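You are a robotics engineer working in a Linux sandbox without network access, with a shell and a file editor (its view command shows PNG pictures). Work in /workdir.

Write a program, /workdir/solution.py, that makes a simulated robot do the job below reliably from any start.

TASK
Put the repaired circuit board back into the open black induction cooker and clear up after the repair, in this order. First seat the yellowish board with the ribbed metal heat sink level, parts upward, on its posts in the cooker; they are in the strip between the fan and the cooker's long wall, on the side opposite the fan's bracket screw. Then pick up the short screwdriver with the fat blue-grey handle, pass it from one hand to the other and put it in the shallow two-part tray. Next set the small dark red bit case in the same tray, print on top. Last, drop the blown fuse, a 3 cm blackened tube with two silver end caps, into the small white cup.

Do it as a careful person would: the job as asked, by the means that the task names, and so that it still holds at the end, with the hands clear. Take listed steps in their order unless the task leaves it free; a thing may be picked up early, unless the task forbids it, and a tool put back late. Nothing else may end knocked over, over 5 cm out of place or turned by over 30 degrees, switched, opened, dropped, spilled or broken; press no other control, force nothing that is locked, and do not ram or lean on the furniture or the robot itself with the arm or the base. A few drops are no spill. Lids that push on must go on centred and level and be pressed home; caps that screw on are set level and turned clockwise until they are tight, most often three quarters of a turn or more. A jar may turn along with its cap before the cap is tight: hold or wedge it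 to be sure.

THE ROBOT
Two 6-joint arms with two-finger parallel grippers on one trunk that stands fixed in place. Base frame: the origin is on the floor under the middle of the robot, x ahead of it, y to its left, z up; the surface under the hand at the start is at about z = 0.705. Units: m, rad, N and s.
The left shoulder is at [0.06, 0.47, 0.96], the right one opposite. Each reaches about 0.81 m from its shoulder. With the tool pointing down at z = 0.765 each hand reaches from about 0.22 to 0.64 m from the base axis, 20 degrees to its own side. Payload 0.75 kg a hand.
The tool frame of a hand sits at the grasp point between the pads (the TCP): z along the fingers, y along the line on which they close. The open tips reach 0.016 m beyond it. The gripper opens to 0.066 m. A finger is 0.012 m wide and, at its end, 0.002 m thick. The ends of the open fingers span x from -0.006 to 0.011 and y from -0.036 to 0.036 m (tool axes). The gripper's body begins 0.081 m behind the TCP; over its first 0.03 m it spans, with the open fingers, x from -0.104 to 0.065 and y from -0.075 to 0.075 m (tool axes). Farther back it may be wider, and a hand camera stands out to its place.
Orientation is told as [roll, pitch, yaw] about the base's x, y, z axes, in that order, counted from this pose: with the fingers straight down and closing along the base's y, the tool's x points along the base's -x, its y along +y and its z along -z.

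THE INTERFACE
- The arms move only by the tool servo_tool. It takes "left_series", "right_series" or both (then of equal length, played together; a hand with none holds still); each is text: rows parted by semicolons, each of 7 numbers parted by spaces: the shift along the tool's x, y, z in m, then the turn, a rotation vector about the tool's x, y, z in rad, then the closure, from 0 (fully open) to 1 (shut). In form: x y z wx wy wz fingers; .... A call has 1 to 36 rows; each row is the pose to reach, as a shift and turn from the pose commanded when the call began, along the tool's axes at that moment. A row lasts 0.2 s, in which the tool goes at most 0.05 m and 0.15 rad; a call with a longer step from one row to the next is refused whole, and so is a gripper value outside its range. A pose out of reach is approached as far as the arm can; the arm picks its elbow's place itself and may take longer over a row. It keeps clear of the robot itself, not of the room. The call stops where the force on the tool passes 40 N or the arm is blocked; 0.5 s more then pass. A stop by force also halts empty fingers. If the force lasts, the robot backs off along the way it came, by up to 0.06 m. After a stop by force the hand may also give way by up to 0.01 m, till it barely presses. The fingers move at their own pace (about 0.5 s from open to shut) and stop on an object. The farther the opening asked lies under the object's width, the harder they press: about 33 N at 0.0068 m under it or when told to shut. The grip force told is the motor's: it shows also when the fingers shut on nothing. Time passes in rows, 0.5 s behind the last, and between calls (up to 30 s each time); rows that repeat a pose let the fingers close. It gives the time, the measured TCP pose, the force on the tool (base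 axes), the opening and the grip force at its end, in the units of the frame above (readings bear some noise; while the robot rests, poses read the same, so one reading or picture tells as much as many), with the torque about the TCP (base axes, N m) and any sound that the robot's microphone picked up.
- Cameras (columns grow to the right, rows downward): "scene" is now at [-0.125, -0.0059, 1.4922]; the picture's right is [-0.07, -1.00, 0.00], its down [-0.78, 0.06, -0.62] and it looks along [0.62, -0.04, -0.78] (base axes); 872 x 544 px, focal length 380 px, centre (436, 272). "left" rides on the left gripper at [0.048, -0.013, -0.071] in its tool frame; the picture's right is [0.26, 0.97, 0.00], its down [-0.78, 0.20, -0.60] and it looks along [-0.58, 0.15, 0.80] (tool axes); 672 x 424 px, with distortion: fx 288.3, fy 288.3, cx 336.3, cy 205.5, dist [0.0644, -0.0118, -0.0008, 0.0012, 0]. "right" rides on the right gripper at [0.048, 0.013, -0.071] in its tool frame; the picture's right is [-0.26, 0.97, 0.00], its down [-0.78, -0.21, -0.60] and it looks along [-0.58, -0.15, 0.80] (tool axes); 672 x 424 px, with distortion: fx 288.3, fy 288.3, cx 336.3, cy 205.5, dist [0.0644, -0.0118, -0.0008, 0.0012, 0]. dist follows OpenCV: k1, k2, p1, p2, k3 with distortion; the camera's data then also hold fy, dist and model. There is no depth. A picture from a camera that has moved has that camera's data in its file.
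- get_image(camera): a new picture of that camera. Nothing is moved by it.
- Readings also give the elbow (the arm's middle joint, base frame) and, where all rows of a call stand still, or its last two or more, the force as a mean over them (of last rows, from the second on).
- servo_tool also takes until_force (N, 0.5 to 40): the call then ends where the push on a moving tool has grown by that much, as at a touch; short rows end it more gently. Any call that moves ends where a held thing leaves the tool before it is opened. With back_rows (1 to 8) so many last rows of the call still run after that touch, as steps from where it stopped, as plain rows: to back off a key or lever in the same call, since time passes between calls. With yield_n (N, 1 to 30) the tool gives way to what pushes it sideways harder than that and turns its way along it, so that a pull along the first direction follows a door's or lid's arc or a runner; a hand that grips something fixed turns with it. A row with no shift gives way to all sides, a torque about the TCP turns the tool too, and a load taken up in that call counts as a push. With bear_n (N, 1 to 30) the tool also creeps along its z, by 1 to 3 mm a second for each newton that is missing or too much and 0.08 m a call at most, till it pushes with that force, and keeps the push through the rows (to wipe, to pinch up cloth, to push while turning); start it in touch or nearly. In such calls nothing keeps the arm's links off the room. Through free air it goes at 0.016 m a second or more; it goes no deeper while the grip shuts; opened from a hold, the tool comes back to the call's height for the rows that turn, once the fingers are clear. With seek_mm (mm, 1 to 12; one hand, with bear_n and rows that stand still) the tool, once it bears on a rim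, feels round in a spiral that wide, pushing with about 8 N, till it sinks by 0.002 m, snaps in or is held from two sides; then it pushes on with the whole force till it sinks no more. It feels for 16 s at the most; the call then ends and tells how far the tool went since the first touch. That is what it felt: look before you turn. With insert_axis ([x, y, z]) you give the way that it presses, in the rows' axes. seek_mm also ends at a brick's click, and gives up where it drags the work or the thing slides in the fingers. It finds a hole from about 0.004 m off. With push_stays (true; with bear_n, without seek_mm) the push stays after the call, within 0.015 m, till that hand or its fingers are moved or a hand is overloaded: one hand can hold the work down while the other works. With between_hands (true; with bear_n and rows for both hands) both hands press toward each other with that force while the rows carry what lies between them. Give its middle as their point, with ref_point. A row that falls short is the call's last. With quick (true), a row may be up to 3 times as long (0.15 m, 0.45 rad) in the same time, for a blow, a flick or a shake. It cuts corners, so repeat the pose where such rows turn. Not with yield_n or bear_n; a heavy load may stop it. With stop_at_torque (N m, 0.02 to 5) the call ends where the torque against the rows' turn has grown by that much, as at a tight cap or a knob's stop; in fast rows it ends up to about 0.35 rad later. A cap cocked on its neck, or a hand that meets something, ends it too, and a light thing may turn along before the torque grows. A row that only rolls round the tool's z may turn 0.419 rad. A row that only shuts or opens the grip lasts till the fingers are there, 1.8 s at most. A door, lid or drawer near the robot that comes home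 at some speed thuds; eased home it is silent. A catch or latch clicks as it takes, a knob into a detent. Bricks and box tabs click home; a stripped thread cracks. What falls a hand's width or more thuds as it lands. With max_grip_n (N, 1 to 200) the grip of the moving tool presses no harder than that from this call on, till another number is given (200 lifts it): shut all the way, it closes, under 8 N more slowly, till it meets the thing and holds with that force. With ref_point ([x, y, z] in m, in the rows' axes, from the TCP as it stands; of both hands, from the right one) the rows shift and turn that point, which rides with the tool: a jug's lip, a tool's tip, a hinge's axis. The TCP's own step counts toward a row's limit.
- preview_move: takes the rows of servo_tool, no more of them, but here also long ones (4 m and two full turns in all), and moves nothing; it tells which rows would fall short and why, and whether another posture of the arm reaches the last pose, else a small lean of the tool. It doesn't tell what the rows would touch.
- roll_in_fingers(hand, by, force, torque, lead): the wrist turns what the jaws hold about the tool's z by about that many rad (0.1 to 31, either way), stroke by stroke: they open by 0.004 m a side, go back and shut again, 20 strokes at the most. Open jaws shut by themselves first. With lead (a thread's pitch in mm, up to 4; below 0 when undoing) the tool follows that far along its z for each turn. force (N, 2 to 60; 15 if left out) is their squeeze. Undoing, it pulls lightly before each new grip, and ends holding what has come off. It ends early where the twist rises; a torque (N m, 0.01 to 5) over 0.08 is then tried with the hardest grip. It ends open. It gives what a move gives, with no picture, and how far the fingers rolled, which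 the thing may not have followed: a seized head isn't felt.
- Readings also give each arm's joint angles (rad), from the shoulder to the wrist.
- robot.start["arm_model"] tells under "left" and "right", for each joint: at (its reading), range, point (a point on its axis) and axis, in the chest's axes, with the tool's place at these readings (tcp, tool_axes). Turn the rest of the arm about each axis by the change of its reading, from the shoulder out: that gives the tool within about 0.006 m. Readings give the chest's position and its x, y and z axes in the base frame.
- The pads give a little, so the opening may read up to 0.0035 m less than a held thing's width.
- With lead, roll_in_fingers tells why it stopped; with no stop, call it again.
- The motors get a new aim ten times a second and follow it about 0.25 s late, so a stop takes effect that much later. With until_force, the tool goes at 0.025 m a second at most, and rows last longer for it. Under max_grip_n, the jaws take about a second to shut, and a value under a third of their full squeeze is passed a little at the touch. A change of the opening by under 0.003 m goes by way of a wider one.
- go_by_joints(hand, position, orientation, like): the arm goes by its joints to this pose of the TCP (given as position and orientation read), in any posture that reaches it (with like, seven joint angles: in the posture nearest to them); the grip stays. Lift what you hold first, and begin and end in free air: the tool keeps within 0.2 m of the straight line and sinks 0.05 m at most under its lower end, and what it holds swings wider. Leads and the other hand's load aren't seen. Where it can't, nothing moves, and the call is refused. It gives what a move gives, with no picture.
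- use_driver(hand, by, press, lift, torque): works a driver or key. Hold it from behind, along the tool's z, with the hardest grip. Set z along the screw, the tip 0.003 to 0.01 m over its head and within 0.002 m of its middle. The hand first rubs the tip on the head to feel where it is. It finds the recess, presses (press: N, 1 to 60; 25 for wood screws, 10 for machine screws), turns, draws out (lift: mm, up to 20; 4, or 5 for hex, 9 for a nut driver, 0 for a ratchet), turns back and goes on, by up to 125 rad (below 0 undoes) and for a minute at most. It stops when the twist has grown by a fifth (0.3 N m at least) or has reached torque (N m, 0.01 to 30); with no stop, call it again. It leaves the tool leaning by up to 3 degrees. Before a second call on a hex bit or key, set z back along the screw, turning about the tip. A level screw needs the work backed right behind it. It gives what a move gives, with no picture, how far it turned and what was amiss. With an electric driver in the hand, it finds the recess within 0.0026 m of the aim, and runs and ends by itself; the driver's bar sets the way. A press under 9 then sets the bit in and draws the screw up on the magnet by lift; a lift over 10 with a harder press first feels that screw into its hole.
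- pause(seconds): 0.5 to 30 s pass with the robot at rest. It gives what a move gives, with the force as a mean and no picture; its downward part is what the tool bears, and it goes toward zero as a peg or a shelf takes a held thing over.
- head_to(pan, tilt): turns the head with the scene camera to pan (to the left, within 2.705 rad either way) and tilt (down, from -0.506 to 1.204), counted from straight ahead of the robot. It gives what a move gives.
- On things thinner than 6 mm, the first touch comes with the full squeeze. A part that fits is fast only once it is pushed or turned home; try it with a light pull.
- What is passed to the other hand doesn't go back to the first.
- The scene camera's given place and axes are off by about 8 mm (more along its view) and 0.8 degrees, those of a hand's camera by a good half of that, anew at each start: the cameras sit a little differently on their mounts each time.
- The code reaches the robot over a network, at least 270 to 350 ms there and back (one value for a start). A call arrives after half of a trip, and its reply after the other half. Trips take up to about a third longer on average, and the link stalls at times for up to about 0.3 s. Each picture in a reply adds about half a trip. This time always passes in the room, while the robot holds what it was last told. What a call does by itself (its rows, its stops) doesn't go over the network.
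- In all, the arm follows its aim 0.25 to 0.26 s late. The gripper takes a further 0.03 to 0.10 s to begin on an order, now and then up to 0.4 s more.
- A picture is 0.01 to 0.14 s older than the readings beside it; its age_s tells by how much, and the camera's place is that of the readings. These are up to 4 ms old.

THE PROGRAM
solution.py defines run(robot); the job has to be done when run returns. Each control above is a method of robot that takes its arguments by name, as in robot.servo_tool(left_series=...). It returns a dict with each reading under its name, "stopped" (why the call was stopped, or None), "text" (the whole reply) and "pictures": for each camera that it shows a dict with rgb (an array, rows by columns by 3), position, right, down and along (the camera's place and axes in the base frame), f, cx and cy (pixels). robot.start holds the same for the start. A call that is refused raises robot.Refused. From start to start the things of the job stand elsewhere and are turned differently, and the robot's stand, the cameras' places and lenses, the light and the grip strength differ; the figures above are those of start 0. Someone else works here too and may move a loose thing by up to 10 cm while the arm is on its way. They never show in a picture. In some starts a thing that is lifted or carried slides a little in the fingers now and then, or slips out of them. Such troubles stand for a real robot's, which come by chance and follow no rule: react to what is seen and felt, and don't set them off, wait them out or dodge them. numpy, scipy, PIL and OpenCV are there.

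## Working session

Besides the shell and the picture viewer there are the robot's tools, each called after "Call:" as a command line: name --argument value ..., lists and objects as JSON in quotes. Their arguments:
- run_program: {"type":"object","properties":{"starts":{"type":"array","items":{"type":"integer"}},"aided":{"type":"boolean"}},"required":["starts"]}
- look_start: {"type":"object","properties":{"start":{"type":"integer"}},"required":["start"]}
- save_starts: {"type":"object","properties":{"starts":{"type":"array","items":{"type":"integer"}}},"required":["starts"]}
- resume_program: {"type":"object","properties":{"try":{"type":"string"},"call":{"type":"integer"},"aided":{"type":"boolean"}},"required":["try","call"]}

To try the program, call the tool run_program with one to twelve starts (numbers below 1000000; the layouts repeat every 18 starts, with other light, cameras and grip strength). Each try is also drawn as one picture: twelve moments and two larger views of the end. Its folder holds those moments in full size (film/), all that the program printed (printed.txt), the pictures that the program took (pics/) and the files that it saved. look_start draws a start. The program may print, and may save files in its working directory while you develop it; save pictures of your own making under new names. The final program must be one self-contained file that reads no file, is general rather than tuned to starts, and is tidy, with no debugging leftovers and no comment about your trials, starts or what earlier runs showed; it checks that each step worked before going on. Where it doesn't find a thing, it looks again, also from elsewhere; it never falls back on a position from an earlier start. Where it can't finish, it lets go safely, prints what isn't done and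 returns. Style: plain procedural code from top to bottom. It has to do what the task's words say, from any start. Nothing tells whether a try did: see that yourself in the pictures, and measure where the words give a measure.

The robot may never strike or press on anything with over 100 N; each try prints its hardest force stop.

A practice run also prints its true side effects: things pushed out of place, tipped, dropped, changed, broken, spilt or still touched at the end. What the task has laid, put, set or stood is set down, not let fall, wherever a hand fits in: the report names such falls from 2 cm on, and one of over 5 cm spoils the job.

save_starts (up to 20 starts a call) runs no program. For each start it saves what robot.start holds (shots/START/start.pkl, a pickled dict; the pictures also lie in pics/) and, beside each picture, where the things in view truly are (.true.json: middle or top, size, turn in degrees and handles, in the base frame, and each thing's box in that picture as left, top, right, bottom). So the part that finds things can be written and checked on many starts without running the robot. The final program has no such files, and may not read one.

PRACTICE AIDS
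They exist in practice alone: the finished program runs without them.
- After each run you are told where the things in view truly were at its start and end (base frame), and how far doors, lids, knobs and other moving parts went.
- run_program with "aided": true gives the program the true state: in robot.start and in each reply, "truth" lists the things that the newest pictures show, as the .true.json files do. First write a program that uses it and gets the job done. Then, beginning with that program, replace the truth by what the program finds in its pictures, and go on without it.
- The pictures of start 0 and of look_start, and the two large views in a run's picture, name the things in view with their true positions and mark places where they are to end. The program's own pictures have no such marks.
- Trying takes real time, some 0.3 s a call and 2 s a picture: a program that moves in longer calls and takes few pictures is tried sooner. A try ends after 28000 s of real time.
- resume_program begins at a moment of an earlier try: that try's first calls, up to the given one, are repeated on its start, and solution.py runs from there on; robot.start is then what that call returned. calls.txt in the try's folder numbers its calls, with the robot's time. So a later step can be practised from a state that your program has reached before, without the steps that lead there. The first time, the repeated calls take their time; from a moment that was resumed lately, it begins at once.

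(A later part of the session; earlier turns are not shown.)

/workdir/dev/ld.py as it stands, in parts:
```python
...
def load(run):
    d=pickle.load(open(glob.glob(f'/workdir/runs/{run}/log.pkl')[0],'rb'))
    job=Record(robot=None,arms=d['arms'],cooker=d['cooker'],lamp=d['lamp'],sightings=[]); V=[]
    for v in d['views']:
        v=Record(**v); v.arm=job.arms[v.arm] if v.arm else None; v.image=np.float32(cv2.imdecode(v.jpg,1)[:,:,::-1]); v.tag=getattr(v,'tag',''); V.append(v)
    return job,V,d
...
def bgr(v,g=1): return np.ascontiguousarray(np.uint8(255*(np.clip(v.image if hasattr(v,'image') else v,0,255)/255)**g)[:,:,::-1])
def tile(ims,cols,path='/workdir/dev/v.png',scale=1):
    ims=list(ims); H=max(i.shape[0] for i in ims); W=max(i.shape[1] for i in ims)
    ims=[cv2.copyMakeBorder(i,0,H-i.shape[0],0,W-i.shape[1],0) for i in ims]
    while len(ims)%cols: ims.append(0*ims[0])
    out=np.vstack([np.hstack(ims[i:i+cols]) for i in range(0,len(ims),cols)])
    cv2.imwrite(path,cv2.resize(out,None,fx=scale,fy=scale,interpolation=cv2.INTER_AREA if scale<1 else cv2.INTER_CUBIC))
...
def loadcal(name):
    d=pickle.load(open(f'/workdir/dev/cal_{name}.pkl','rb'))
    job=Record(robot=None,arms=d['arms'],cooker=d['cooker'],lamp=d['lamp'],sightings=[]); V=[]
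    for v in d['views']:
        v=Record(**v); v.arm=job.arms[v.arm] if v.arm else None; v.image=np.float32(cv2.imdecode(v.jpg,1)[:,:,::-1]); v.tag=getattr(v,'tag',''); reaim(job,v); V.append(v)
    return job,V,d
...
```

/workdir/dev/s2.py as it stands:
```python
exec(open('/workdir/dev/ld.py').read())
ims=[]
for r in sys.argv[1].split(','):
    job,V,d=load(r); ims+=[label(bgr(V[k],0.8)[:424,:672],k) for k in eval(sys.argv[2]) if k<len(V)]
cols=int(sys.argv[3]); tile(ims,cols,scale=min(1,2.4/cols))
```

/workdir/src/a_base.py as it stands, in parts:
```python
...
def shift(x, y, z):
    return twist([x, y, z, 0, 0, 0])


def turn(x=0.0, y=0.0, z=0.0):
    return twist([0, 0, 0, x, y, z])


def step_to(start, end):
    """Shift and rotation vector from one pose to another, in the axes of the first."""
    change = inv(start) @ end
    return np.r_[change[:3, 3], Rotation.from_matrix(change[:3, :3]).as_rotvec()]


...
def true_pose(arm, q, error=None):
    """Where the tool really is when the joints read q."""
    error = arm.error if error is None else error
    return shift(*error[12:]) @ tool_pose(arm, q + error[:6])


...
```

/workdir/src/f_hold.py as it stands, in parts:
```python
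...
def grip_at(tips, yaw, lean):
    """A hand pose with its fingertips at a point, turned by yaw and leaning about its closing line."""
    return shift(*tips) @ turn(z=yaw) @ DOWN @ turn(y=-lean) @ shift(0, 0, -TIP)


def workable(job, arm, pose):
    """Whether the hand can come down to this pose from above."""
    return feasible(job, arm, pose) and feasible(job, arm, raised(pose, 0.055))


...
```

Call:
run_program --starts '[0,8]' --aided true

```text
start 0: the program ran to its end; ended at 640 s after 220 calls; force stops 2, the hardest at 40 N; side effects: bit case is still touched; picture: runs/010_start0/film.png
truly, at the start (base frame, m): cooker circuit board middle [0.446, -0.029, 0.756], turned -116.0 degrees; cooker's board posts top [0.491, 0.015, 0.715], turned -88.0 degrees; stubby screwdriver middle [0.372, 0.218, 0.717], turned -90.0 degrees; sorting tray middle [0.45, -0.23, 0.716], turned -90.0 degrees; dark red bit case middle [0.349, -0.221, 0.713], turned -18.0 degrees; blackened fuse middle [0.38, 0.139, 0.716], turned -90.0 degrees; parts washing cup middle [0.59, 0.19, 0.73], turned -90.0 degrees; lamp shade middle [0.605, -0.242, 1.047], turned to -0.0 degrees (shut -25.0, open 25.0); red-tipped tester probe middle [0.338, -0.123, 0.716], turned 3.0 degrees; black-tipped tester probe middle [0.336, -0.11, 0.716], turned 3.0 degrees; flat steel bar middle [0.312, -0.122, 0.708], turned -178.0 degrees; red tester lead middle [0.426, -0.312, 0.732]; black tester lead middle [0.411, -0.323, 0.732]; fan motor middle [0.289, -0.32, 0.726], turned -70.0 degrees; induction cooker base middle [0.398, 0.084, 0.725], turned -88.0 degrees; cooker fan rotor middle [0.381, 0.016, 0.718], turned to -0.0 degrees (shut 0.0, open 360.0)
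truly, at the end (base frame, m): cooker circuit board middle [0.491, 0.014, 0.728], turned -87.0 degrees; cooker's board posts top [0.491, 0.015, 0.715], turned -88.0 degrees; stubby screwdriver middle [0.451, -0.188, 0.717], turned 33.0 degrees; sorting tray middle [0.45, -0.231, 0.716], turned -90.0 degrees; dark red bit case middle [0.546, -0.03, 0.826], turned 45.0 degrees; blackened fuse middle [0.38, 0.139, 0.716], turned -90.0 degrees; parts washing cup middle [0.59, 0.19, 0.73], turned -90.0 degrees; torch switch middle [0.587, -0.046, 0.733], slid to 0.0 (shut 0.0, open 0.005); orange torch middle [0.593, -0.04, 0.719], turned -136.0 degrees; white rag middle [0.607, 0.071, 0.711]; clamp meter jaw lever middle [0.707, 0.028, 0.795], turned to -0.0 degrees (shut 0.0, open 24.0); stiff wire offcut middle [0.561, 0.095, 0.707], turned -90.0 degrees; steel tweezers middle [0.69, -0.07, 0.707], turned -52.0 degrees; cooker fan rotor middle [0.381, 0.016, 0.718], turned to -0.0 degrees (shut 0.0, open 360.0); steel scriber middle [0.704, -0.114, 0.707], turned -55.0 degrees; cooker mains cord middle [0.292, 0.37, 0.752]
truly, parts that move: lamp shade turns from -25 (shut) to 25 (open) degrees: -0 at the start, -0 to -0 on the way, -0 at the end; cooker fan rotor turns from 0 (shut) to 360 (open) degrees: -0 at the start, -0 to -0 on the way, -0 at the end; digital multimeter dial turns from 0 (shut) to 135 (open) degrees: -0 at the start, -0 to -0 on the way, -0 at the end; torch switch slides from 0 (shut) to 5 (open) mm: 0 at the start, 0 to 0 on the way, 0 at the end; clamp meter jaw lever turns from 0 (shut) to 24 (open) degrees: -0 at the start, -0 to -0 on the way, -0 at the end
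2 t3]
 fit screwdriver [28] 0.50 [1.2 -1.5 -3.2 -1 t3]
 fit screwdriver [27, 28] 0.44 [-0.4 -0.8 -1.6 1 t3]
 fit screwdriver [29] 0.42 [-0.5 -0.6 -2.3 1 t3]
 fit screwdriver [30] 0.46 [-0.6 -0.3 -1.8 1 t3]
 hold l screwdriver v31 open 16.9
 hold r screwdriver v39 open 19.2
 place -41 2 -7 yaw 120 roll -0.15 lean 0.00
 fit tray [42] 0.39 [-4.3 1.8 1.4 -0 t0]
 fit screwdriver [46] 0.44 0.39 [-5.7 -0.7 4.2 1 t135]
 fit screwdriver [47] 0.45 0.18 [-4.4 -2.8 4.8 -0 t135]
 fit screwdriver [46, 47] 0.50 [-2.6 -0.7 -0.5 1 t135]
== stow_case v48 558s cpu 104
 fit bit case [0] 0.75 [-4.0 1.5 -0.2 -1 t0]
 fit bit case [48] 0.74 [-0.8 1.0 -4.9 0 t0]
 fit bit case [49] 0.74 [-1.9 3.2 -6.6 0 t0]
 fit bit case [48, 49] 0.72 [-1.9 1.3 -2.9 0 t0]
 fit tray [50] 0.67 [-4.7 0.9 2.2 -0 t0]
 fit tray [51] 0.61 [-3.1 -0.8 1.6 -1 t0]
 fit tray [50, 51] 0.51 [-3.6 -0.1 0.2 -0 t0]
 place 37 -4 -3 yaw 70 roll 0.00 lean 0.00
 fit bit case [52] 0.72 [-1.7 0.6 -3.1 0 t0]
 fit bit case [53] 0.69 [-0.2 -0.4 -4.3 0 t0]
 hold r bit case v54 open 29.1
 place 37 -4 -3 yaw 70 roll 0.00 lean 0.00
 fit tray [55] 0.29 [-3.8 -0.0 -0.8 -1 t0]
 fit tray [56] 0.18 0.12 [21.7 35.5 -0.4 90 t0]
 fit tray [0] 0.49 0.29 [-6.7 -2.4 1.1 -1 t0]
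 fit tray [57] 0.25 0.12 [20.9 25.0 2.4 90 t0]
 fit tray [58] 0.10 [67.3 279.3 -1.4 -88 t0]
 fit tray [59] 0.18 0.12 [-6.7 212.5 -0.9 -89 t0]
 fit tray [60] 0.23 0.22 [43.7 232.7 -0.7 3 t0]
 fit tray [61] 0.19 0.16 [70.5 290.9 0.5 -88 t0]
 fit tray [62] 0.16 0.12 [2.9 271.7 -0.6 -79 t0]
 fit tray [63] 0.19 0.08 [76.8 290.2 0.2 -88 t0]
 fit tray [64] 0.33 0.21 [-3.1 1.3 0.7 -1 t0]
 fit tray [65] 0.25 [-4.3 -0.3 0.4 -0 t0]
 fit tray [64, 65] 0.23 [-3.8 -0.4 1.6 -0 t0]
 fit tray [66] 0.20 0.13 [-16.4 -4.8 0.9 23 t0]
 fit tray [67] 0.22 0.14 [29.0 230.2 -0.2 7 t0]
 fit tray [68] 0.13 0.12 [21.3 13.3 -0.3 90 t0]
 fit tray [0] 0.59 0.31 [-3.2 -2.0 1.8 -1 t0]
 fit tray [69] 0.15 0.14 [20.6 14.5 2.5 90 t0]
 fit tray [70] 0.14 0.10 [137.7 183.8 -0.9 47 t0]
 fit tray [71] 0.20 0.16 [103.7 313.6 0.1 44 t0]
 fit tray [72] 0.15 0.11 [21.2 274.7 -1.4 6 t0]
 fit tray [73] 0.11 0.10 [150.6 255.5 -0.2 -37 t0]
 fit tray [74] 0.19 0.14 [-5.8 196.4 -2.2 -88 t0]
 fit tray [75] 0.24 0.12 [-9.1 278.3 -1.1 -88 t0]
 fit tray [76] 0.18 0.16 [26.3 -8.6 0.6 -45 t0]
 fit tray [77] 0.31 0.12 [-1.1 0.9 -1.9 -0 t0]
 fit tray [78] 0.10 [-8.9 23.6 -2.6 -26 t0]
 fit tray [77, 78] 0.17 [25.8 23.7 -60.4 -0 t0]
 fit tray [79] 0.17 0.12 [25.9 245.2 -0.4 2 t0]
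TROUBLE the tray was not found
1140s cpu 277

start 8: the program ran to its end; ended at 611 s after 224 calls; force stops 0; side effects: bit case tipped; bit case is still touched; picture: runs/010_start8/film.png
truly, at the start (base frame, m): cooker circuit board middle [0.546, 0.021, 0.756], turned -116.0 degrees; cooker's board posts top [0.591, 0.065, 0.715], turned -88.0 degrees; stubby screwdriver middle [0.472, 0.268, 0.717], turned -90.0 degrees; sorting tray middle [0.573, -0.144, 0.716], turned 88.0 degrees; dark red bit case middle [0.428, -0.133, 0.713], turned 18.0 degrees; blackened fuse middle [0.48, 0.189, 0.716], turned -90.0 degrees; parts washing cup middle [0.69, 0.24, 0.73], turned -90.0 degrees; red-tipped tester probe middle [0.438, -0.073, 0.716], turned 3.0 degrees; black-tipped tester probe middle [0.436, -0.06, 0.716], turned 3.0 degrees; flat steel bar middle [0.412, -0.072, 0.708], turned -178.0 degrees; fan bracket screw middle [0.417, 0.073, 0.729], turned -88.0 degrees; fan motor middle [0.389, -0.27, 0.726], turned -70.0 degrees; cooker fan rotor middle [0.481, 0.066, 0.718], turned to -0.0 degrees (shut 0.0, open 360.0); induction cooker base middle [0.498, 0.133, 0.725], turned -88.0 degrees; cooker mains cord middle [0.392, 0.42, 0.752]; red meter probe middle [0.419, 0.355, 0.71], turned 176.0 degrees
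truly, at the end (base frame, m): cooker circuit board middle [0.591, 0.066, 0.728], turned -88.0 degrees; cooker's board posts top [0.591, 0.066, 0.715], turned -88.0 degrees; stubby screwdriver middle [0.572, -0.177, 0.717], turned 18.0 degrees; sorting tray middle [0.573, -0.144, 0.716], turned 88.0 degrees; dark red bit case middle [0.664, 0.012, 0.82], turned 128.0 degrees; blackened fuse middle [0.48, 0.19, 0.715], turned -90.0 degrees; parts washing cup middle [0.69, 0.24, 0.73], turned -90.0 degrees; torch switch middle [0.687, 0.004, 0.733], slid to 0.0 (shut 0.0, open 0.005); orange torch middle [0.693, 0.01, 0.719], turned -136.0 degrees; short red wire offcut middle [0.651, 0.027, 0.706], turned -93.0 degrees; white rag middle [0.707, 0.121, 0.711]; clamp meter jaw lever middle [0.807, 0.078, 0.795], turned to -0.0 degrees (shut 0.0, open 24.0); steel tweezers middle [0.79, -0.02, 0.707], turned -52.0 degrees; stiff wire offcut middle [0.661, 0.145, 0.707], turned -90.0 degrees; steel scriber middle [0.804, -0.064, 0.707], turned -55.0 degrees; cooker fan rotor middle [0.481, 0.067, 0.718], turned to 0.0 degrees (shut 0.0, open 360.0)
truly, parts that move: cooker fan rotor turns from 0 (shut) to 360 (open) degrees: -0 at the start, -0 to -0 on the way, 0 at the end; torch switch slides from 0 (shut) to 5 (open) mm: 0 at the start, 0 to 0 on the way, 0 at the end; digital multimeter dial turns from 0 (shut) to 135 (open) degrees: -0 at the start, -0 to -0 on the way, -0 at the end; clamp meter jaw lever turns from 0 (shut) to 24 (open) degrees: -0 at the start, -0 to -0 on the way, -0 at the end; lamp shade turns from -25 (shut) to 25 (open) degrees: -0 at the start, -0 to -0 on the way, -0 at the end; lamp switch slides from 0 (shut) to 8 (open) mm: 8 at the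 start, 8 to 8 on the way, 8 at the end; clamp meter dial turns from 0 (shut) to 120 (open) degrees: 0 at the start, 0 to 0 on the way, 0 at the end
00
 fit screwdriver [27] 0.59 0.41 [1.1 -0.4 -1.1 -2 t3]
 fit screwdriver [28] 0.44 [0.0 -1.3 -3.1 1 t3]
 fit screwdriver [27, 28] 0.58 [0.5 0.4 -0.1 -1 t3]
 fit screwdriver [29] 0.41 [0.6 -0.1 -1.3 -0 t3]
 fit screwdriver [30] 0.55 [0.3 -1.7 -4.1 -1 t3]
 hold l screwdriver v31 open 16.8
 hold r screwdriver v39 open 19.0
 place 33 2 -9 yaw 110 roll 0.00 lean 0.00
 fit tray [42] 0.41 [-3.2 0.6 0.3 0 t0]
 fit screwdriver [46] 0.57 0.35 [-4.6 1.0 4.3 0 t135]
 fit screwdriver [47] 0.50 [-5.8 -1.9 4.8 -2 t135]
 fit screwdriver [46, 47] 0.57 [-2.5 0.8 1.0 -0 t135]
== stow_case v48 590s cpu 104
 fit bit case [0] 0.74 [-6.5 7.0 -0.7 -3 t0]
 fit bit case [48] 0.79 [0.5 1.1 -4.9 -1 t0]
 fit bit case [49] 0.75 [-0.9 3.5 -7.4 -0 t0]
 fit bit case [48, 49] 0.67 [-0.7 1.5 -2.9 -0 t0]
 fit tray [50] 0.70 [-3.9 1.1 4.4 -0 t0]
 fit tray [51] 0.67 [-4.3 0.9 4.2 0 t0]
 fit tray [50, 51] 0.70 [-3.9 0.9 4.0 0 t0]
 place -37 -2 -3 yaw 90 roll 0.00 lean 0.24
 fit bit case [52] 0.71 [1.1 1.6 -5.1 -0 t0]
 fit bit case [53] 0.61 [1.4 1.4 -4.1 -0 t0]
 hold r bit case v54 open 28.9
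 place -37 -2 -3 yaw 90 roll 0.00 lean 0.24
 fit tray [55] 0.26 [-3.6 1.1 0.5 0 t0]
 fit tray [56] 0.32 0.13 [22.8 37.9 4.0 90 t0]
 fit tray [57] 0.11 [7.2 70.6 4.0 -61 t0]
 fit tray [56, 57] 0.05 [-9.0 38.3 70.3 88 t0]
 fit tray [0] 0.71 0.21 [-9.9 3.5 1.3 -1 t0]
 fit tray [58] 0.35 0.14 [23.6 38.3 0.8 90 t0]
 fit tray [59] 0.11 [10.2 71.0 2.0 -61 t0]
 fit tray [58, 59] 0.06 [-9.0 33.6 66.8 86 t0]
 fit tray [60] 0.18 0.13 [18.6 41.5 2.9 -75 t0]
 fit tray [61] 0.18 0.13 [20.3 242.1 -1.9 7 t0]
 fit tray [62] 0.22 0.15 [18.1 194.1 -0.6 10 t0]
 fit tray [63] 0.16 0.13 [71.8 181.0 -0.3 -67 t0]
 fit tray [64] 0.11 0.10 [-73.6 284.6 0.3 -11 t0]
 fit tray [65] 0.11 0.10 [104.1 255.4 -0.3 -79 t0]
 fit tray [66] 0.18 0.13 [-5.9 -92.5 1.1 -59 t0]
 fit tray [67] 0.19 0.14 [-71.7 -3.2 -0.2 10 t0]
 fit tray [68] 0.19 0.07 [22.9 38.2 4.0 -90 t0]
 fit tray [0] 0.72 0.21 [-9.8 3.5 1.3 -1 t0]
 fit tray [69] 0.19 0.06 [22.5 19.4 1.6 -90 t0]
 fit tray [70] 0.24 0.13 [-27.2 43.2 1.6 90 t0]
 fit tray [71] 0.18 0.17 [60.4 195.7 -1.1 -87 t0]
 fit tray [72] 0.13 0.12 [15.7 74.2 0.2 -39 t0]
 fit tray [73] 0.13 0.11 [84.5 181.5 -1.3 10 t0]
 fit tray [74] 0.17 0.16 [-272.0 387.8 -0.7 -7 t0]
 fit tray [75] 0.21 0.08 [-32.7 233.2 -1.1 -89 t0]
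 fit tray [76] 0.12 0.12 [21.0 -20.8 -0.2 -24 t0]
 fit tray [77] 0.15 0.14 [-42.1 21.4 -0.1 -44 t0]
 fit tray [78] 0.11 0.11 [119.0 301.1 0.0 -24 t0]
TROUBLE the tray was not found
1096s cpu 260
```

```bash
cd /workdir; grep -n -B3 -A3 "stop" runs/010_start0/printed.txt | head -40; head -40 runs/010_start0/printed.txt; python dev/s2.py 010_start0 "[29,30,31,32,33,34,35,36,37,38,39,40]" 3
```

```text
5- fit board [17] 0.62 [-1.2 0.6 0.6 -0 t0]
6- fit board [18] 0.56 [-0.8 0.5 0.5 -1 t0]
7- hold r board v19 open 26.7
8:stop: stopped in row 1 (right hand): the force on the tool passed its limit at 40 N (the readings are from after the
9:stop: stopped in row 1 (right hand): the force on the tool passed its limit at 40 N (the readings are from after the
10- fit board [23] 0.78 0.31 [-0.7 0.1 0.5 -1 t0]
11- fit board [24] 0.77 [-1.0 0.7 0.6 -1 t0]
12- fit board [23, 24] 0.79 [-0.9 0.4 1.0 -1 t0]
== seat_board v15 138s cpu 32
 fit board [15] 0.65 0.31 [-0.4 0.0 0.8 -0 t0]
 fit board [16] 0.77 [-0.7 -0.1 1.4 -1 t0]
 fit board [15, 16] 0.74 [-0.5 0.0 1.0 -1 t0]
 fit board [17] 0.62 [-1.2 0.6 0.6 -0 t0]
 fit board [18] 0.56 [-0.8 0.5 0.5 -1 t0]
 hold r board v19 open 26.7
stop: stopped in row 1 (right hand): the force on the tool passed its limit at 40 N (the readings are from after the
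stop: stopped in row 1 (right hand): the force on the tool passed its limit at 40 N (the readings are from after the
 fit board [23] 0.78 0.31 [-0.7 0.1 0.5 -1 t0]
 fit board [24] 0.77 [-1.0 0.7 0.6 -1 t0]
 fit board [23, 24] 0.79 [-0.9 0.4 1.0 -1 t0]
== stow_screwdriver v25 299s cpu 57
 fit tray [0] 0.64 0.29 [-3.1 -3.0 1.8 -1 t0]
 fit tray [25] 0.70 [-4.3 0.3 2.2 -0 t0]
 fit tray [26] 0.68 [-3.0 -1.4 2.0 -1 t0]
 fit tray [25, 26] 0.57 [-3.3 -0.7 0.5 -0 t0]
 place -43 2 -9 yaw 120 roll 0.00 lean 0.00
 fit screwdriver [27] 0.57 0.42 [0.8 0.0 -1.1 -2 t3]
 fit screwdriver [28] 0.50 [1.2 -1.5 -3.2 -1 t3]
 fit screwdriver [27, 28] 0.44 [-0.4 -0.8 -1.6 1 t3]
 fit screwdriver [29] 0.42 [-0.5 -0.6 -2.3 1 t3]
 fit screwdriver [30] 0.46 [-0.6 -0.3 -1.8 1 t3]
 hold l screwdriver v31 open 16.9
 hold r screwdriver v39 open 19.2
 place -41 2 -7 yaw 120 roll -0.15 lean 0.00
 fit tray [42] 0.39 [-4.3 1.8 1.4 -0 t0]
 fit screwdriver [46] 0.44 0.39 [-5.7 -0.7 4.2 1 t135]
 fit screwdriver [47] 0.45 0.18 [-4.4 -2.8 4.8 -0 t135]
 fit screwdriver [46, 47] 0.50 [-2.6 -0.7 -0.5 1 t135]
== stow_case v48 558s cpu 104
 fit bit case [0] 0.75 [-4.0 1.5 -0.2 -1 t0]
 fit bit case [48] 0.74 [-0.8 1.0 -4.9 0 t0]
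 fit bit case [49] 0.74 [-1.9 3.2 -6.6 0 t0]
 fit bit case [48, 49] 0.72 [-1.9 1.3 -2.9 0 t0]
 fit tray [50] 0.67 [-4.7 0.9 2.2 -0 t0]
 fit tray [51] 0.61 [-3.1 -0.8 1.6 -1 t0]
 fit tray [50, 51] 0.51 [-3.6 -0.1 0.2 -0 t0]
 place 37 -4 -3 yaw 70 roll 0.00 lean 0.00
 fit bit case [52] 0.72 [-1.7 0.6 -3.1 0 t0]
```

View /workdir/dev/v.png

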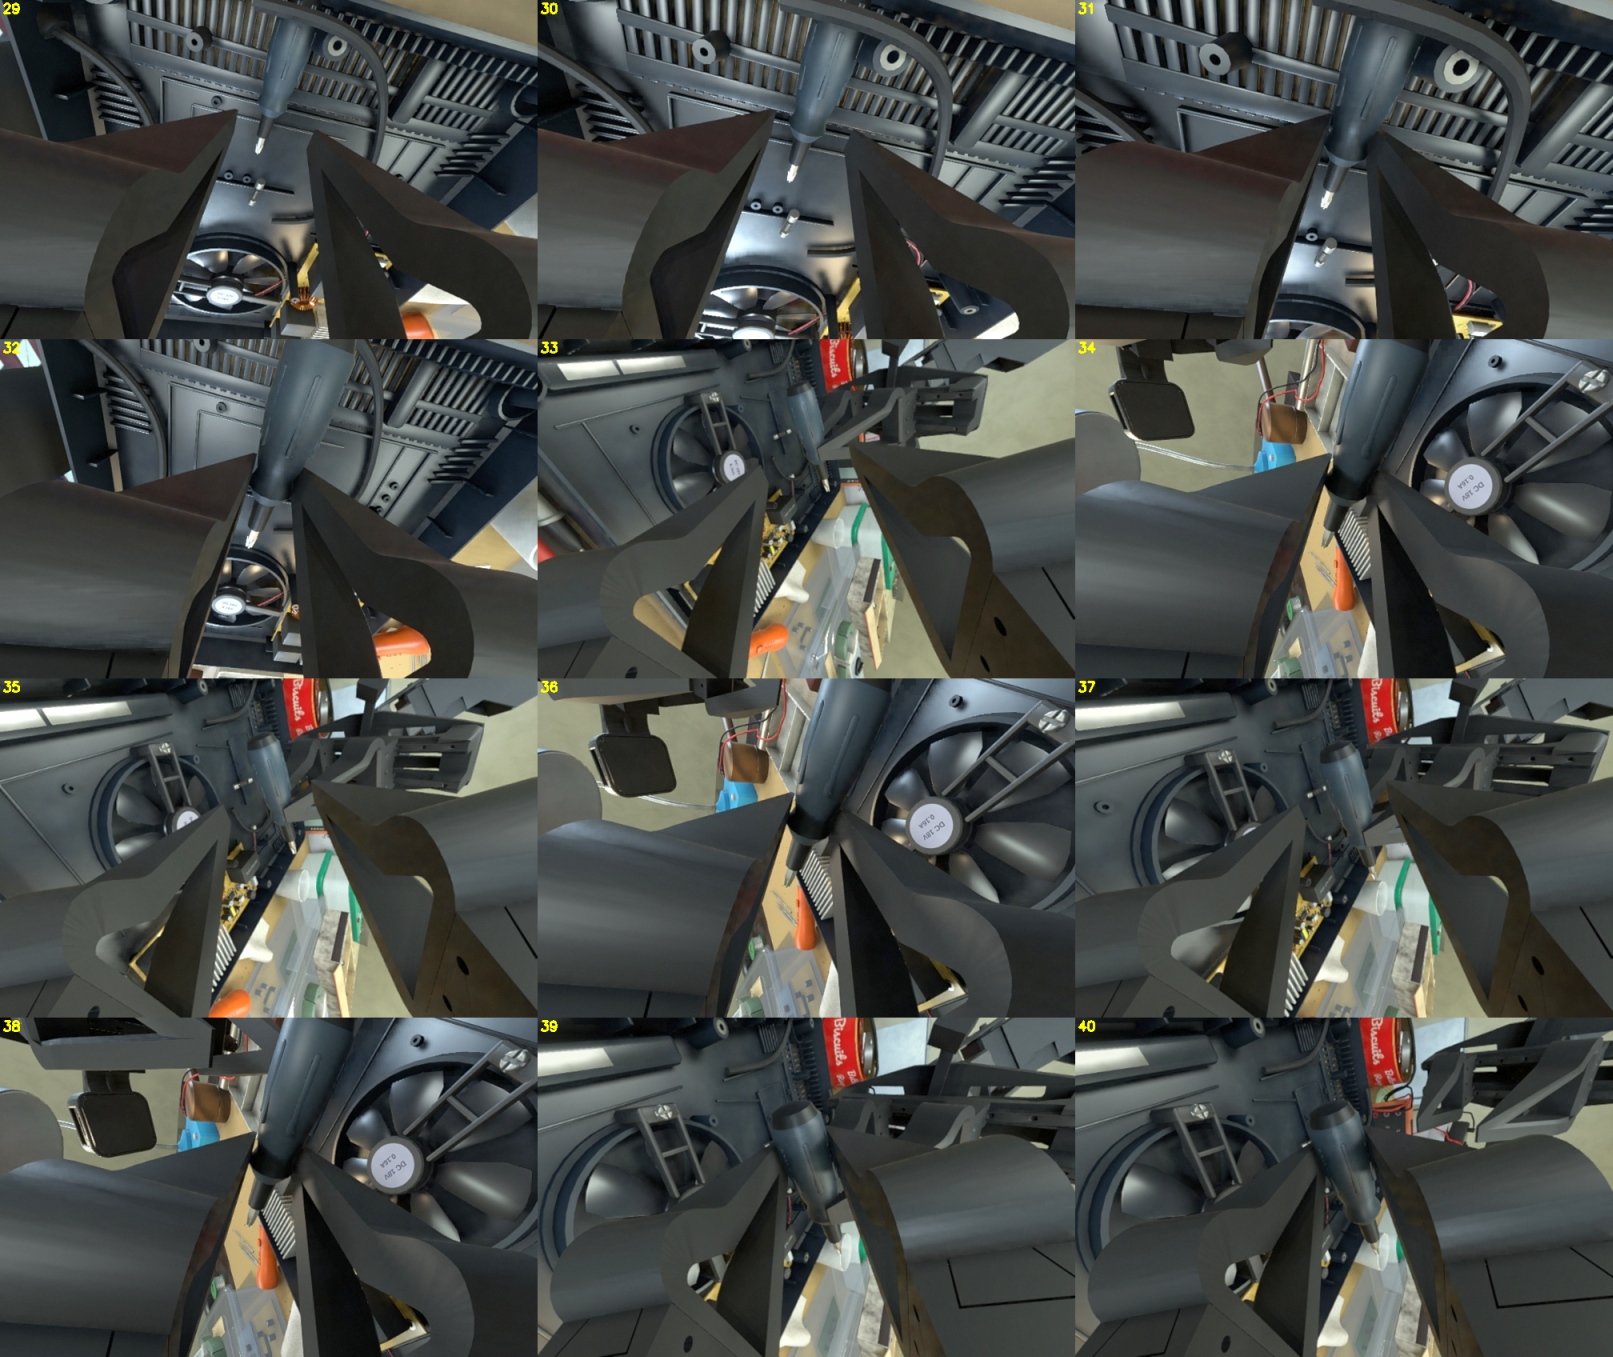

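```bash
cd /workdir; cat > dev/m1.py <<'E'
exec(open('/workdir/dev/ld.py').read())
job,V,d=load(sys.argv[1]); a,b=int(sys.argv[2]),int(sys.argv[3])
for h,n,q0,qg,q1,qc,sag,s,nv in d['moves']:
    if a<=nv<=b:
        arm=job.arms[h]; arm.error=V[min(nv,len(V)-1)].errors[h]
        P0,G,P1=[true_pose(arm,q) for q in (q0,qg,q1)]
        print(h[0],'v%d'%nv,'n',n,'goal',G[:3,3]*1e3,'miss',(P1-G)[:3,3]*1e3,'rot',np.degrees(step_to(G,P1)[3:]),'STOP' if s else '')
E
python dev/m1.py 010_start0 18 23; grep -n "force on the tool" -B3 -A2 runs/010_start0/calls.txt | cut -c1-260 | head -30; python dev/s2.py 010_start0 "[19,20,21,22,42,43,44,45,46,53,54,55]" 3
```

```text
r v18 n 3 goal [419.75 -40.32 796.  ] miss [-0.51 -0.03  1.55] rot [-0.03 -0.23  0.17] 
r v19 n 3 goal [419.9  -40.28 780.7 ] miss [-0.41 -0.78 -0.7 ] rot [-0.03  0.23  0.15] 
r v19 n 3 goal [419.9  -40.28 773.7 ] miss [ 1.19 -0.21  1.57] rot [ 0.08 -0.01  0.16] 
r v19 n 3 goal [421.5  -39.43 796.64] miss [ -2.21  -2.36 -11.33] rot [ 1.52  0.23 -0.17] 
r v19 n 2 goal [421.5  -39.43 796.64] miss [-1.26  0.04 -4.71] rot [ 0.36  0.12 -0.18] 
r v19 n 15 goal [475.81  -8.58 795.28] miss [ 0.76 -0.01  5.96] rot [-0.16  0.09 -0.06] 
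r v19 n 1 goal [475.81  -8.58 795.28] miss [1.68 1.25 2.85] rot [-0.44 -0.24  0.07] 
r v19 n 1 goal [475.81  -8.58 795.28] miss [-0.04  1.13  0.83] rot [-0.14 -0.19  0.08] 
r v20 n 2 goal [476.36  -8.87 782.46] miss [-1.3  -1.13 -5.09] rot [ 0.4   0.22 -0.32] 
r v20 n 1 goal [476.36  -8.87 782.46] miss [-1.8  -0.71 -5.16] rot [ 0.33  0.46 -0.22] 
r v20 n 1 goal [476.36  -8.87 782.46] miss [-0.08  0.28 -2.18] rot [ 0.07 -0.04 -0.21] 
r v20 n 1 goal [476.36  -8.87 782.46] miss [-2.4  -0.2  -2.74] rot [0.16 0.48 0.05] STOP
r v20 n 1 goal [476.36  -8.87 782.46] miss [1.35 1.39 2.55] rot [-0.48 -0.29  0.23] 
r v20 n 1 goal [476.36  -8.87 782.46] miss [1.36 0.58 1.36] rot [-0.54 -0.29  0.19] STOP
r v21 n 3 goal [476.64  -8.78 766.18] miss [0.16 1.62 9.97] rot [-0.42 -0.48  0.03] 
r v21 n 2 goal [476.64  -8.78 766.18] miss [1.79 3.09 9.58] rot [-0.85 -0.87 -0.01] 
r v21 n 2 goal [476.64  -8.78 766.18] miss [ 0.55 -0.59 -0.2 ] rot [-0.13  0.06 -0.07] 
r v22 n 2 goal [476.2   -8.98 752.56] miss [ 0.17 -0.73 -0.69] rot [ 0.27  0.11 -0.14] 
r v23 n 3 goal [476.05  -9.02 744.88] miss [0.44 0.47 3.01] rot [-0.03 -0.16  0.09] 
r v23 n 4 goal [471.45  -8.8  771.45] miss [ 0.92 -2.69 -4.46] rot [0.18 0.24 0.2 ] 
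r v23 n 4 goal [472.37 -11.49 796.99] miss [-1.95  0.98 -3.33] rot [ 0.29  0.23 -0.24] 
r v23 n 3 goal [453.21 -17.53 851.33] miss [0.09 0.61 0.13] rot [-0.13 -0.49 -0.1 ] 
```

View /workdir/dev/v.png

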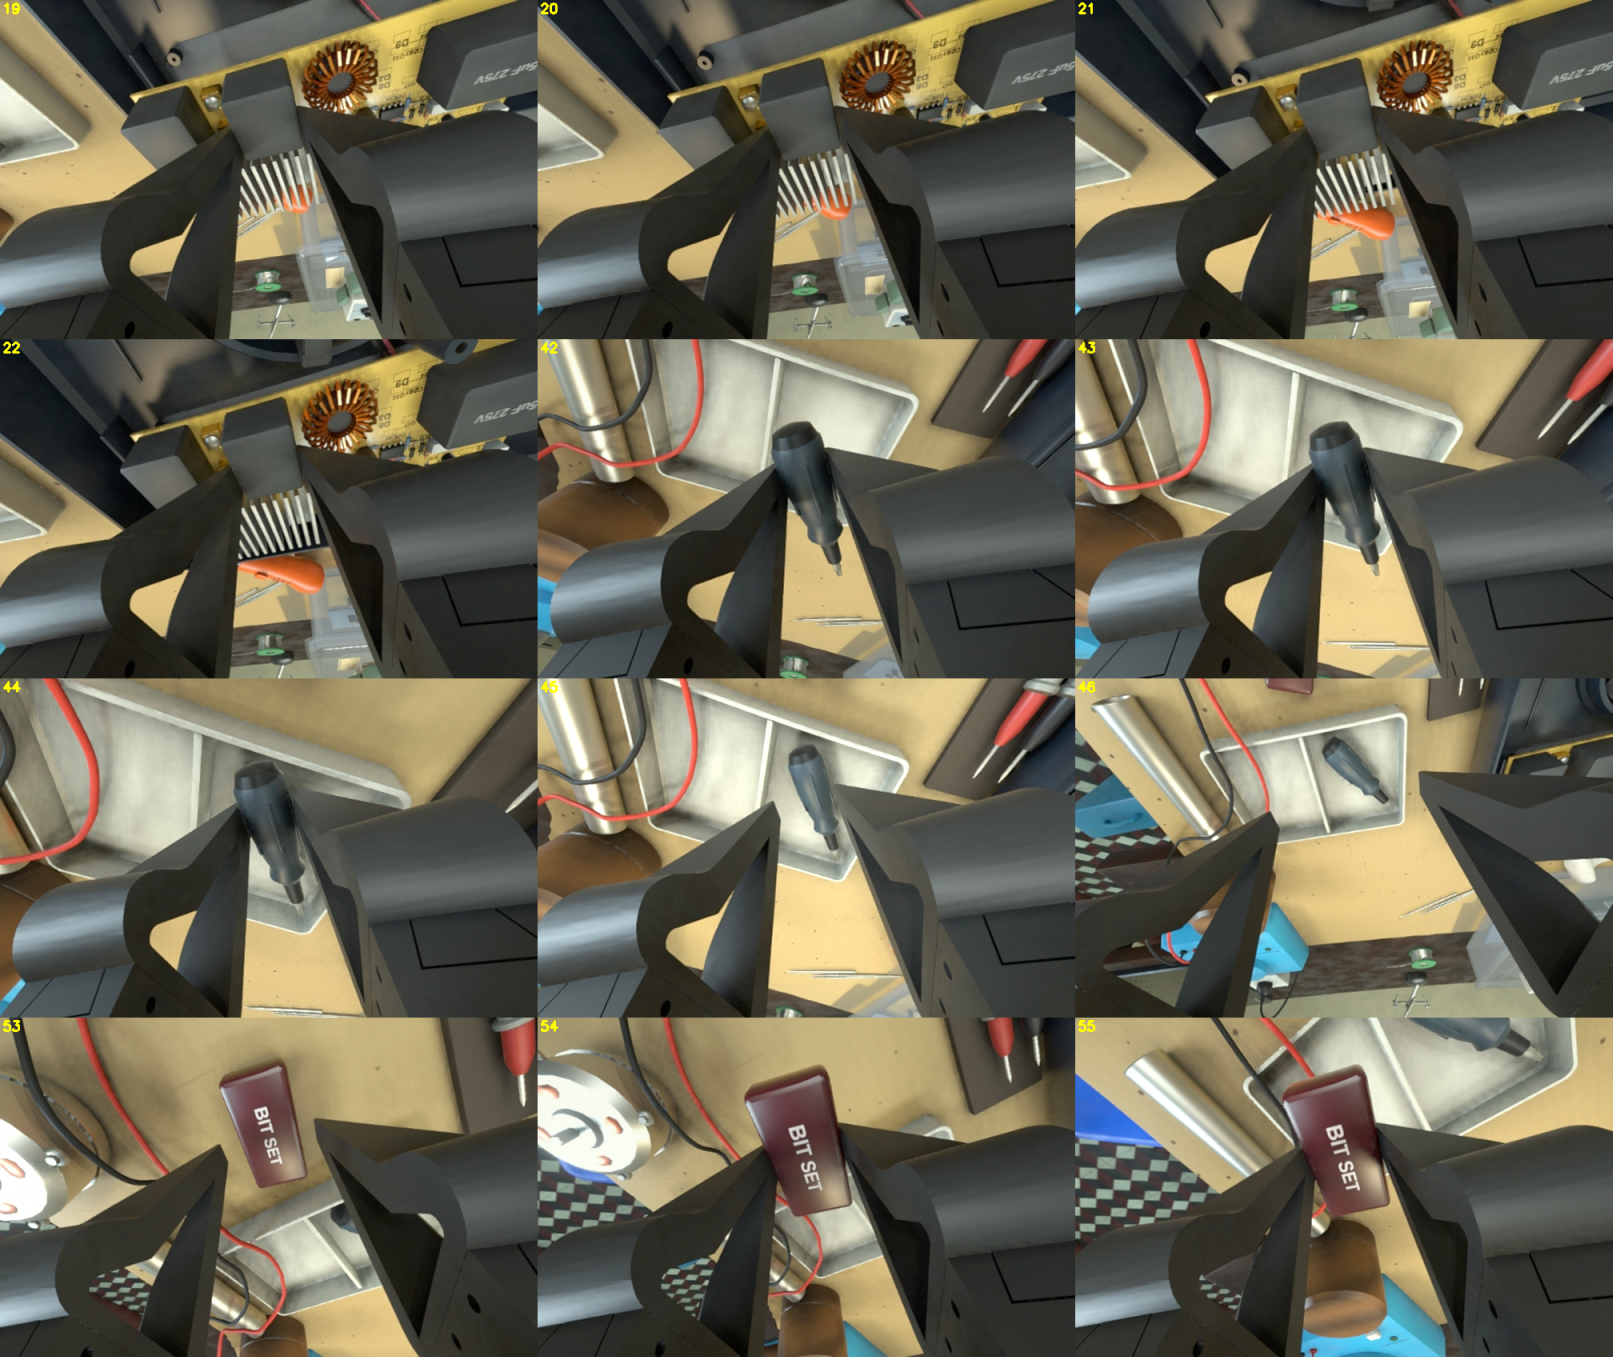

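```bash
cd /workdir; ls runs/010_start0; sed -n 1,5p runs/010_start0/calls.txt | cut -c1-200; grep -n -i "stop" runs/010_start0/calls.txt | cut -c1-200; sed -n 56,76p runs/010_start0/calls.txt | cut -c1-330
```

```text
calls.txt
film
film.png
log.pkl
pics
printed.txt
solution.py
1 1.4 s servo_tool
2 4.6 s servo_tool
3 6.5 s servo_tool
4 9.1 s servo_tool
5 10.5 s head_to
56 152.1 s get_image
57 154.3 s servo_tool
58 155.4 s servo_tool
59 156.5 s servo_tool
60 158.0 s servo_tool
61 159.1 s servo_tool
62 160.4 s servo_tool
63 161.8 s pause
64 162.2 s get_image
65 164.4 s servo_tool
66 165.7 s servo_tool
67 167.1 s servo_tool
68 168.6 s pause
69 169.2 s get_image
70 171.2 s servo_tool
71 172.6 s pause
72 173.1 s get_image
73 175.3 s servo_tool
74 177.4 s servo_tool
75 179.1 s servo_tool
76 180.8 s servo_tool
```

```bash
cd /workdir; cat > dev/p3.py <<'E'
exec(open('/workdir/dev/ld.py').read())
import json
job,V,d=load('010_start0'); L,R=job.arms['left'],job.arms['right']; job.last_seen={}
for s in range(18):
    T={}
    for f in glob.glob(f'/workdir/shots/{s}/pics/*.true.json'):
        for t in json.load(open(f))['things']: T[t['name']]=t
    c=np.array(T['cooker circuit board']['centre'])-[0.048,-0.113,0]; job.lamp=c+[0.207,-0.316,0.3]
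    P=lambda n,dz: shift(*T[n]['centre'])@shift(0,0,dz)@turn(z=np.radians(T[n]['yaw']))
    pose=P('dark red bit case',0.008); tr=P('sorting tray',0.011)
    ok=[[l for l in range(7) if workable(job,R,pose@grip_at([0,0,-0.011],yaw,l*0.12))] for yaw in (0,np.pi)]
    print(s,'case',((pose[:2,3]-c[:2])*1e3).round(),T['dark red bit case']['yaw'],'tray',((tr[:2,3]-c[:2])*1e3).round(),T['sorting tray']['yaw'],ok)
print({k:T[k].get('size') for k in T if k in('dark red bit case','sorting tray','stubby screwdriver','blackened fuse','parts washing cup')})
E
python dev/p3.py
```

```text
0 case [ -49. -305.] -18.0 tray [  52. -314.] -90.0 [[0, 1, 2, 3, 4], [0, 1, 2, 3, 4]]
1 case [ -19. -337.] -87.0 tray [ 111. -301.] 93.0 [[0, 1, 2, 3, 4], [0, 1, 2, 3, 4]]
2 case [-119. -249.] 8.0 tray [  71. -318.] 1.0 [[0, 1, 2, 3, 4], [0, 1, 2, 3, 4]]
3 case [ -93. -270.] -129.0 tray [  54. -302.] 21.0 [[], [0, 1, 2]]
4 case [   4. -337.] 25.0 tray [ 158. -279.] -3.0 [[0, 1, 2], []]
5 case [ -10. -263.] -41.0 tray [ 100. -296.] -100.0 [[0, 1, 2, 3, 4], [0, 1, 2, 3]]
6 case [ -66. -269.] 64.0 tray [  52. -314.] -90.0 [[0, 1, 2, 3, 4], [0, 1, 2, 3, 4]]
7 case [-117. -307.] 53.0 tray [  90. -289.] -83.0 [[0, 1], [0, 1]]
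8 case [ -70. -267.] 18.0 tray [  75. -278.] 88.0 [[0, 1, 2, 3, 4], [0, 1, 2, 3]]
9 case [ -93. -250.] 176.0 tray [  30. -323.] -180.0 [[0, 1, 2, 3, 4], [0, 1, 2, 3, 4]]
10 case [ -42. -301.] 86.0 tray [  52. -314.] -90.0 [[0, 1, 2, 3, 4], [0, 1, 2, 3, 4]]
11 case [-101. -281.] 56.0 tray [  65. -321.] -6.0 [[0, 1], [0, 1, 2]]
12 case [ -54. -302.] -138.0 tray [ 103. -293.] -2.0 [[], [0, 1, 2]]
13 case [-116. -296.] 91.0 tray [  61. -311.] -1.0 [[0, 1, 2, 3, 4], [0, 1, 2, 3, 4]]
14 case [ -80. -284.] -21.0 tray [  82. -289.] 87.0 [[0, 1, 2, 3, 4], [0, 1, 2, 3, 4]]
15 case [-107. -255.] -21.0 tray [  49. -309.] -178.0 [[0, 1, 2, 3, 4], [0, 1, 2, 3, 4]]
16 case [-104. -270.] -26.0 tray [  34. -317.] 169.0 [[0, 1, 2, 3, 4], [0, 1, 2, 3, 4]]
17 case [  10. -266.] -101.0 tray [ 113. -296.] -102.0 [[0, 1, 2, 3], [0, 1, 2, 3, 4]]
{'stubby screwdriver': [0.088, 0.02, 0.02], 'sorting tray': [0.15, 0.1, 0.022], 'dark red bit case': [0.06, 0.03, 0.016], 'blackened fuse': [0.032, 0.006, 0.006], 'parts washing cup': [0.06, 0.058, 0.05]}
```

View /workdir/shots/4/pics/000_scene.png

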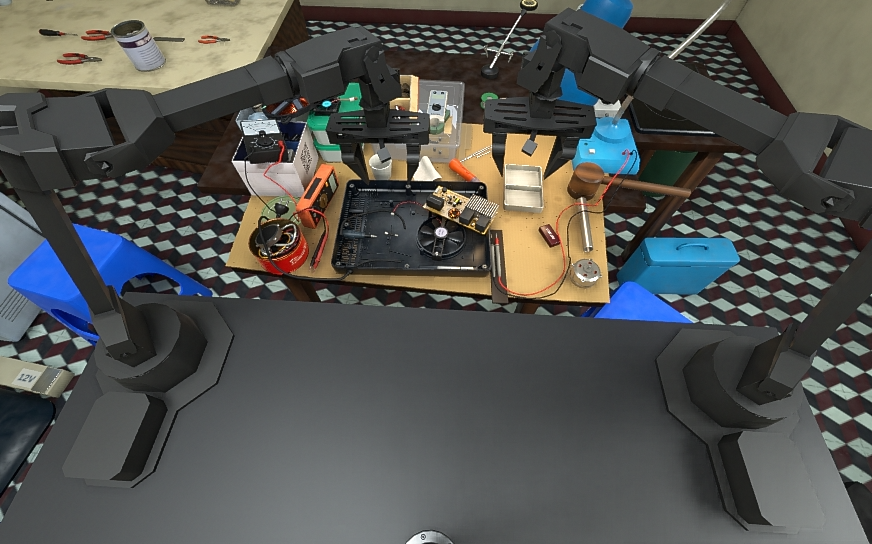

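```bash
cd /workdir; cat > dev/l1.py <<'E'
exec(open('/workdir/dev/ld.py').read())
import json
ims=[]
for r in ('010_start0','010_start8'):
    job,V,d=load(r); print(job.lamp-job.cooker[:3,3],d['truth'].get('lamp shade'))
    ims.append(bgr(V[0],0.8)[:330,380:800])
for n in ('start4','start29','start49'):
    job,V,d=loadcal(n); v=[v for v in V if v.arm is None][0]; ims.append(bgr(v,0.8)[:330,380:800])
tile(ims,3,scale=1.2)
E
python dev/l1.py
```

```text
[ 0.2  -0.32  0.3 ] {'name': 'lamp shade', 'centre': [0.605, -0.242, 1.047], 'handles': [[0.516, -0.227, 1.001]], 'moves': 'turns', 'axis': [1.0, 0.0, 0.0], 'pivot': [0.605, -0.277, 1.155], 'now': -0.0, 'shut_open': [-25.0, 25.0]}
[ 0.2  -0.32  0.3 ] {'name': 'lamp shade', 'centre': [0.705, -0.192, 1.047], 'handles': [[0.616, -0.177, 1.001]], 'moves': 'turns', 'axis': [1.0, 0.0, 0.0], 'pivot': [0.705, -0.227, 1.155], 'now': -0.0, 'shut_open': [-25.0, 25.0]}
```

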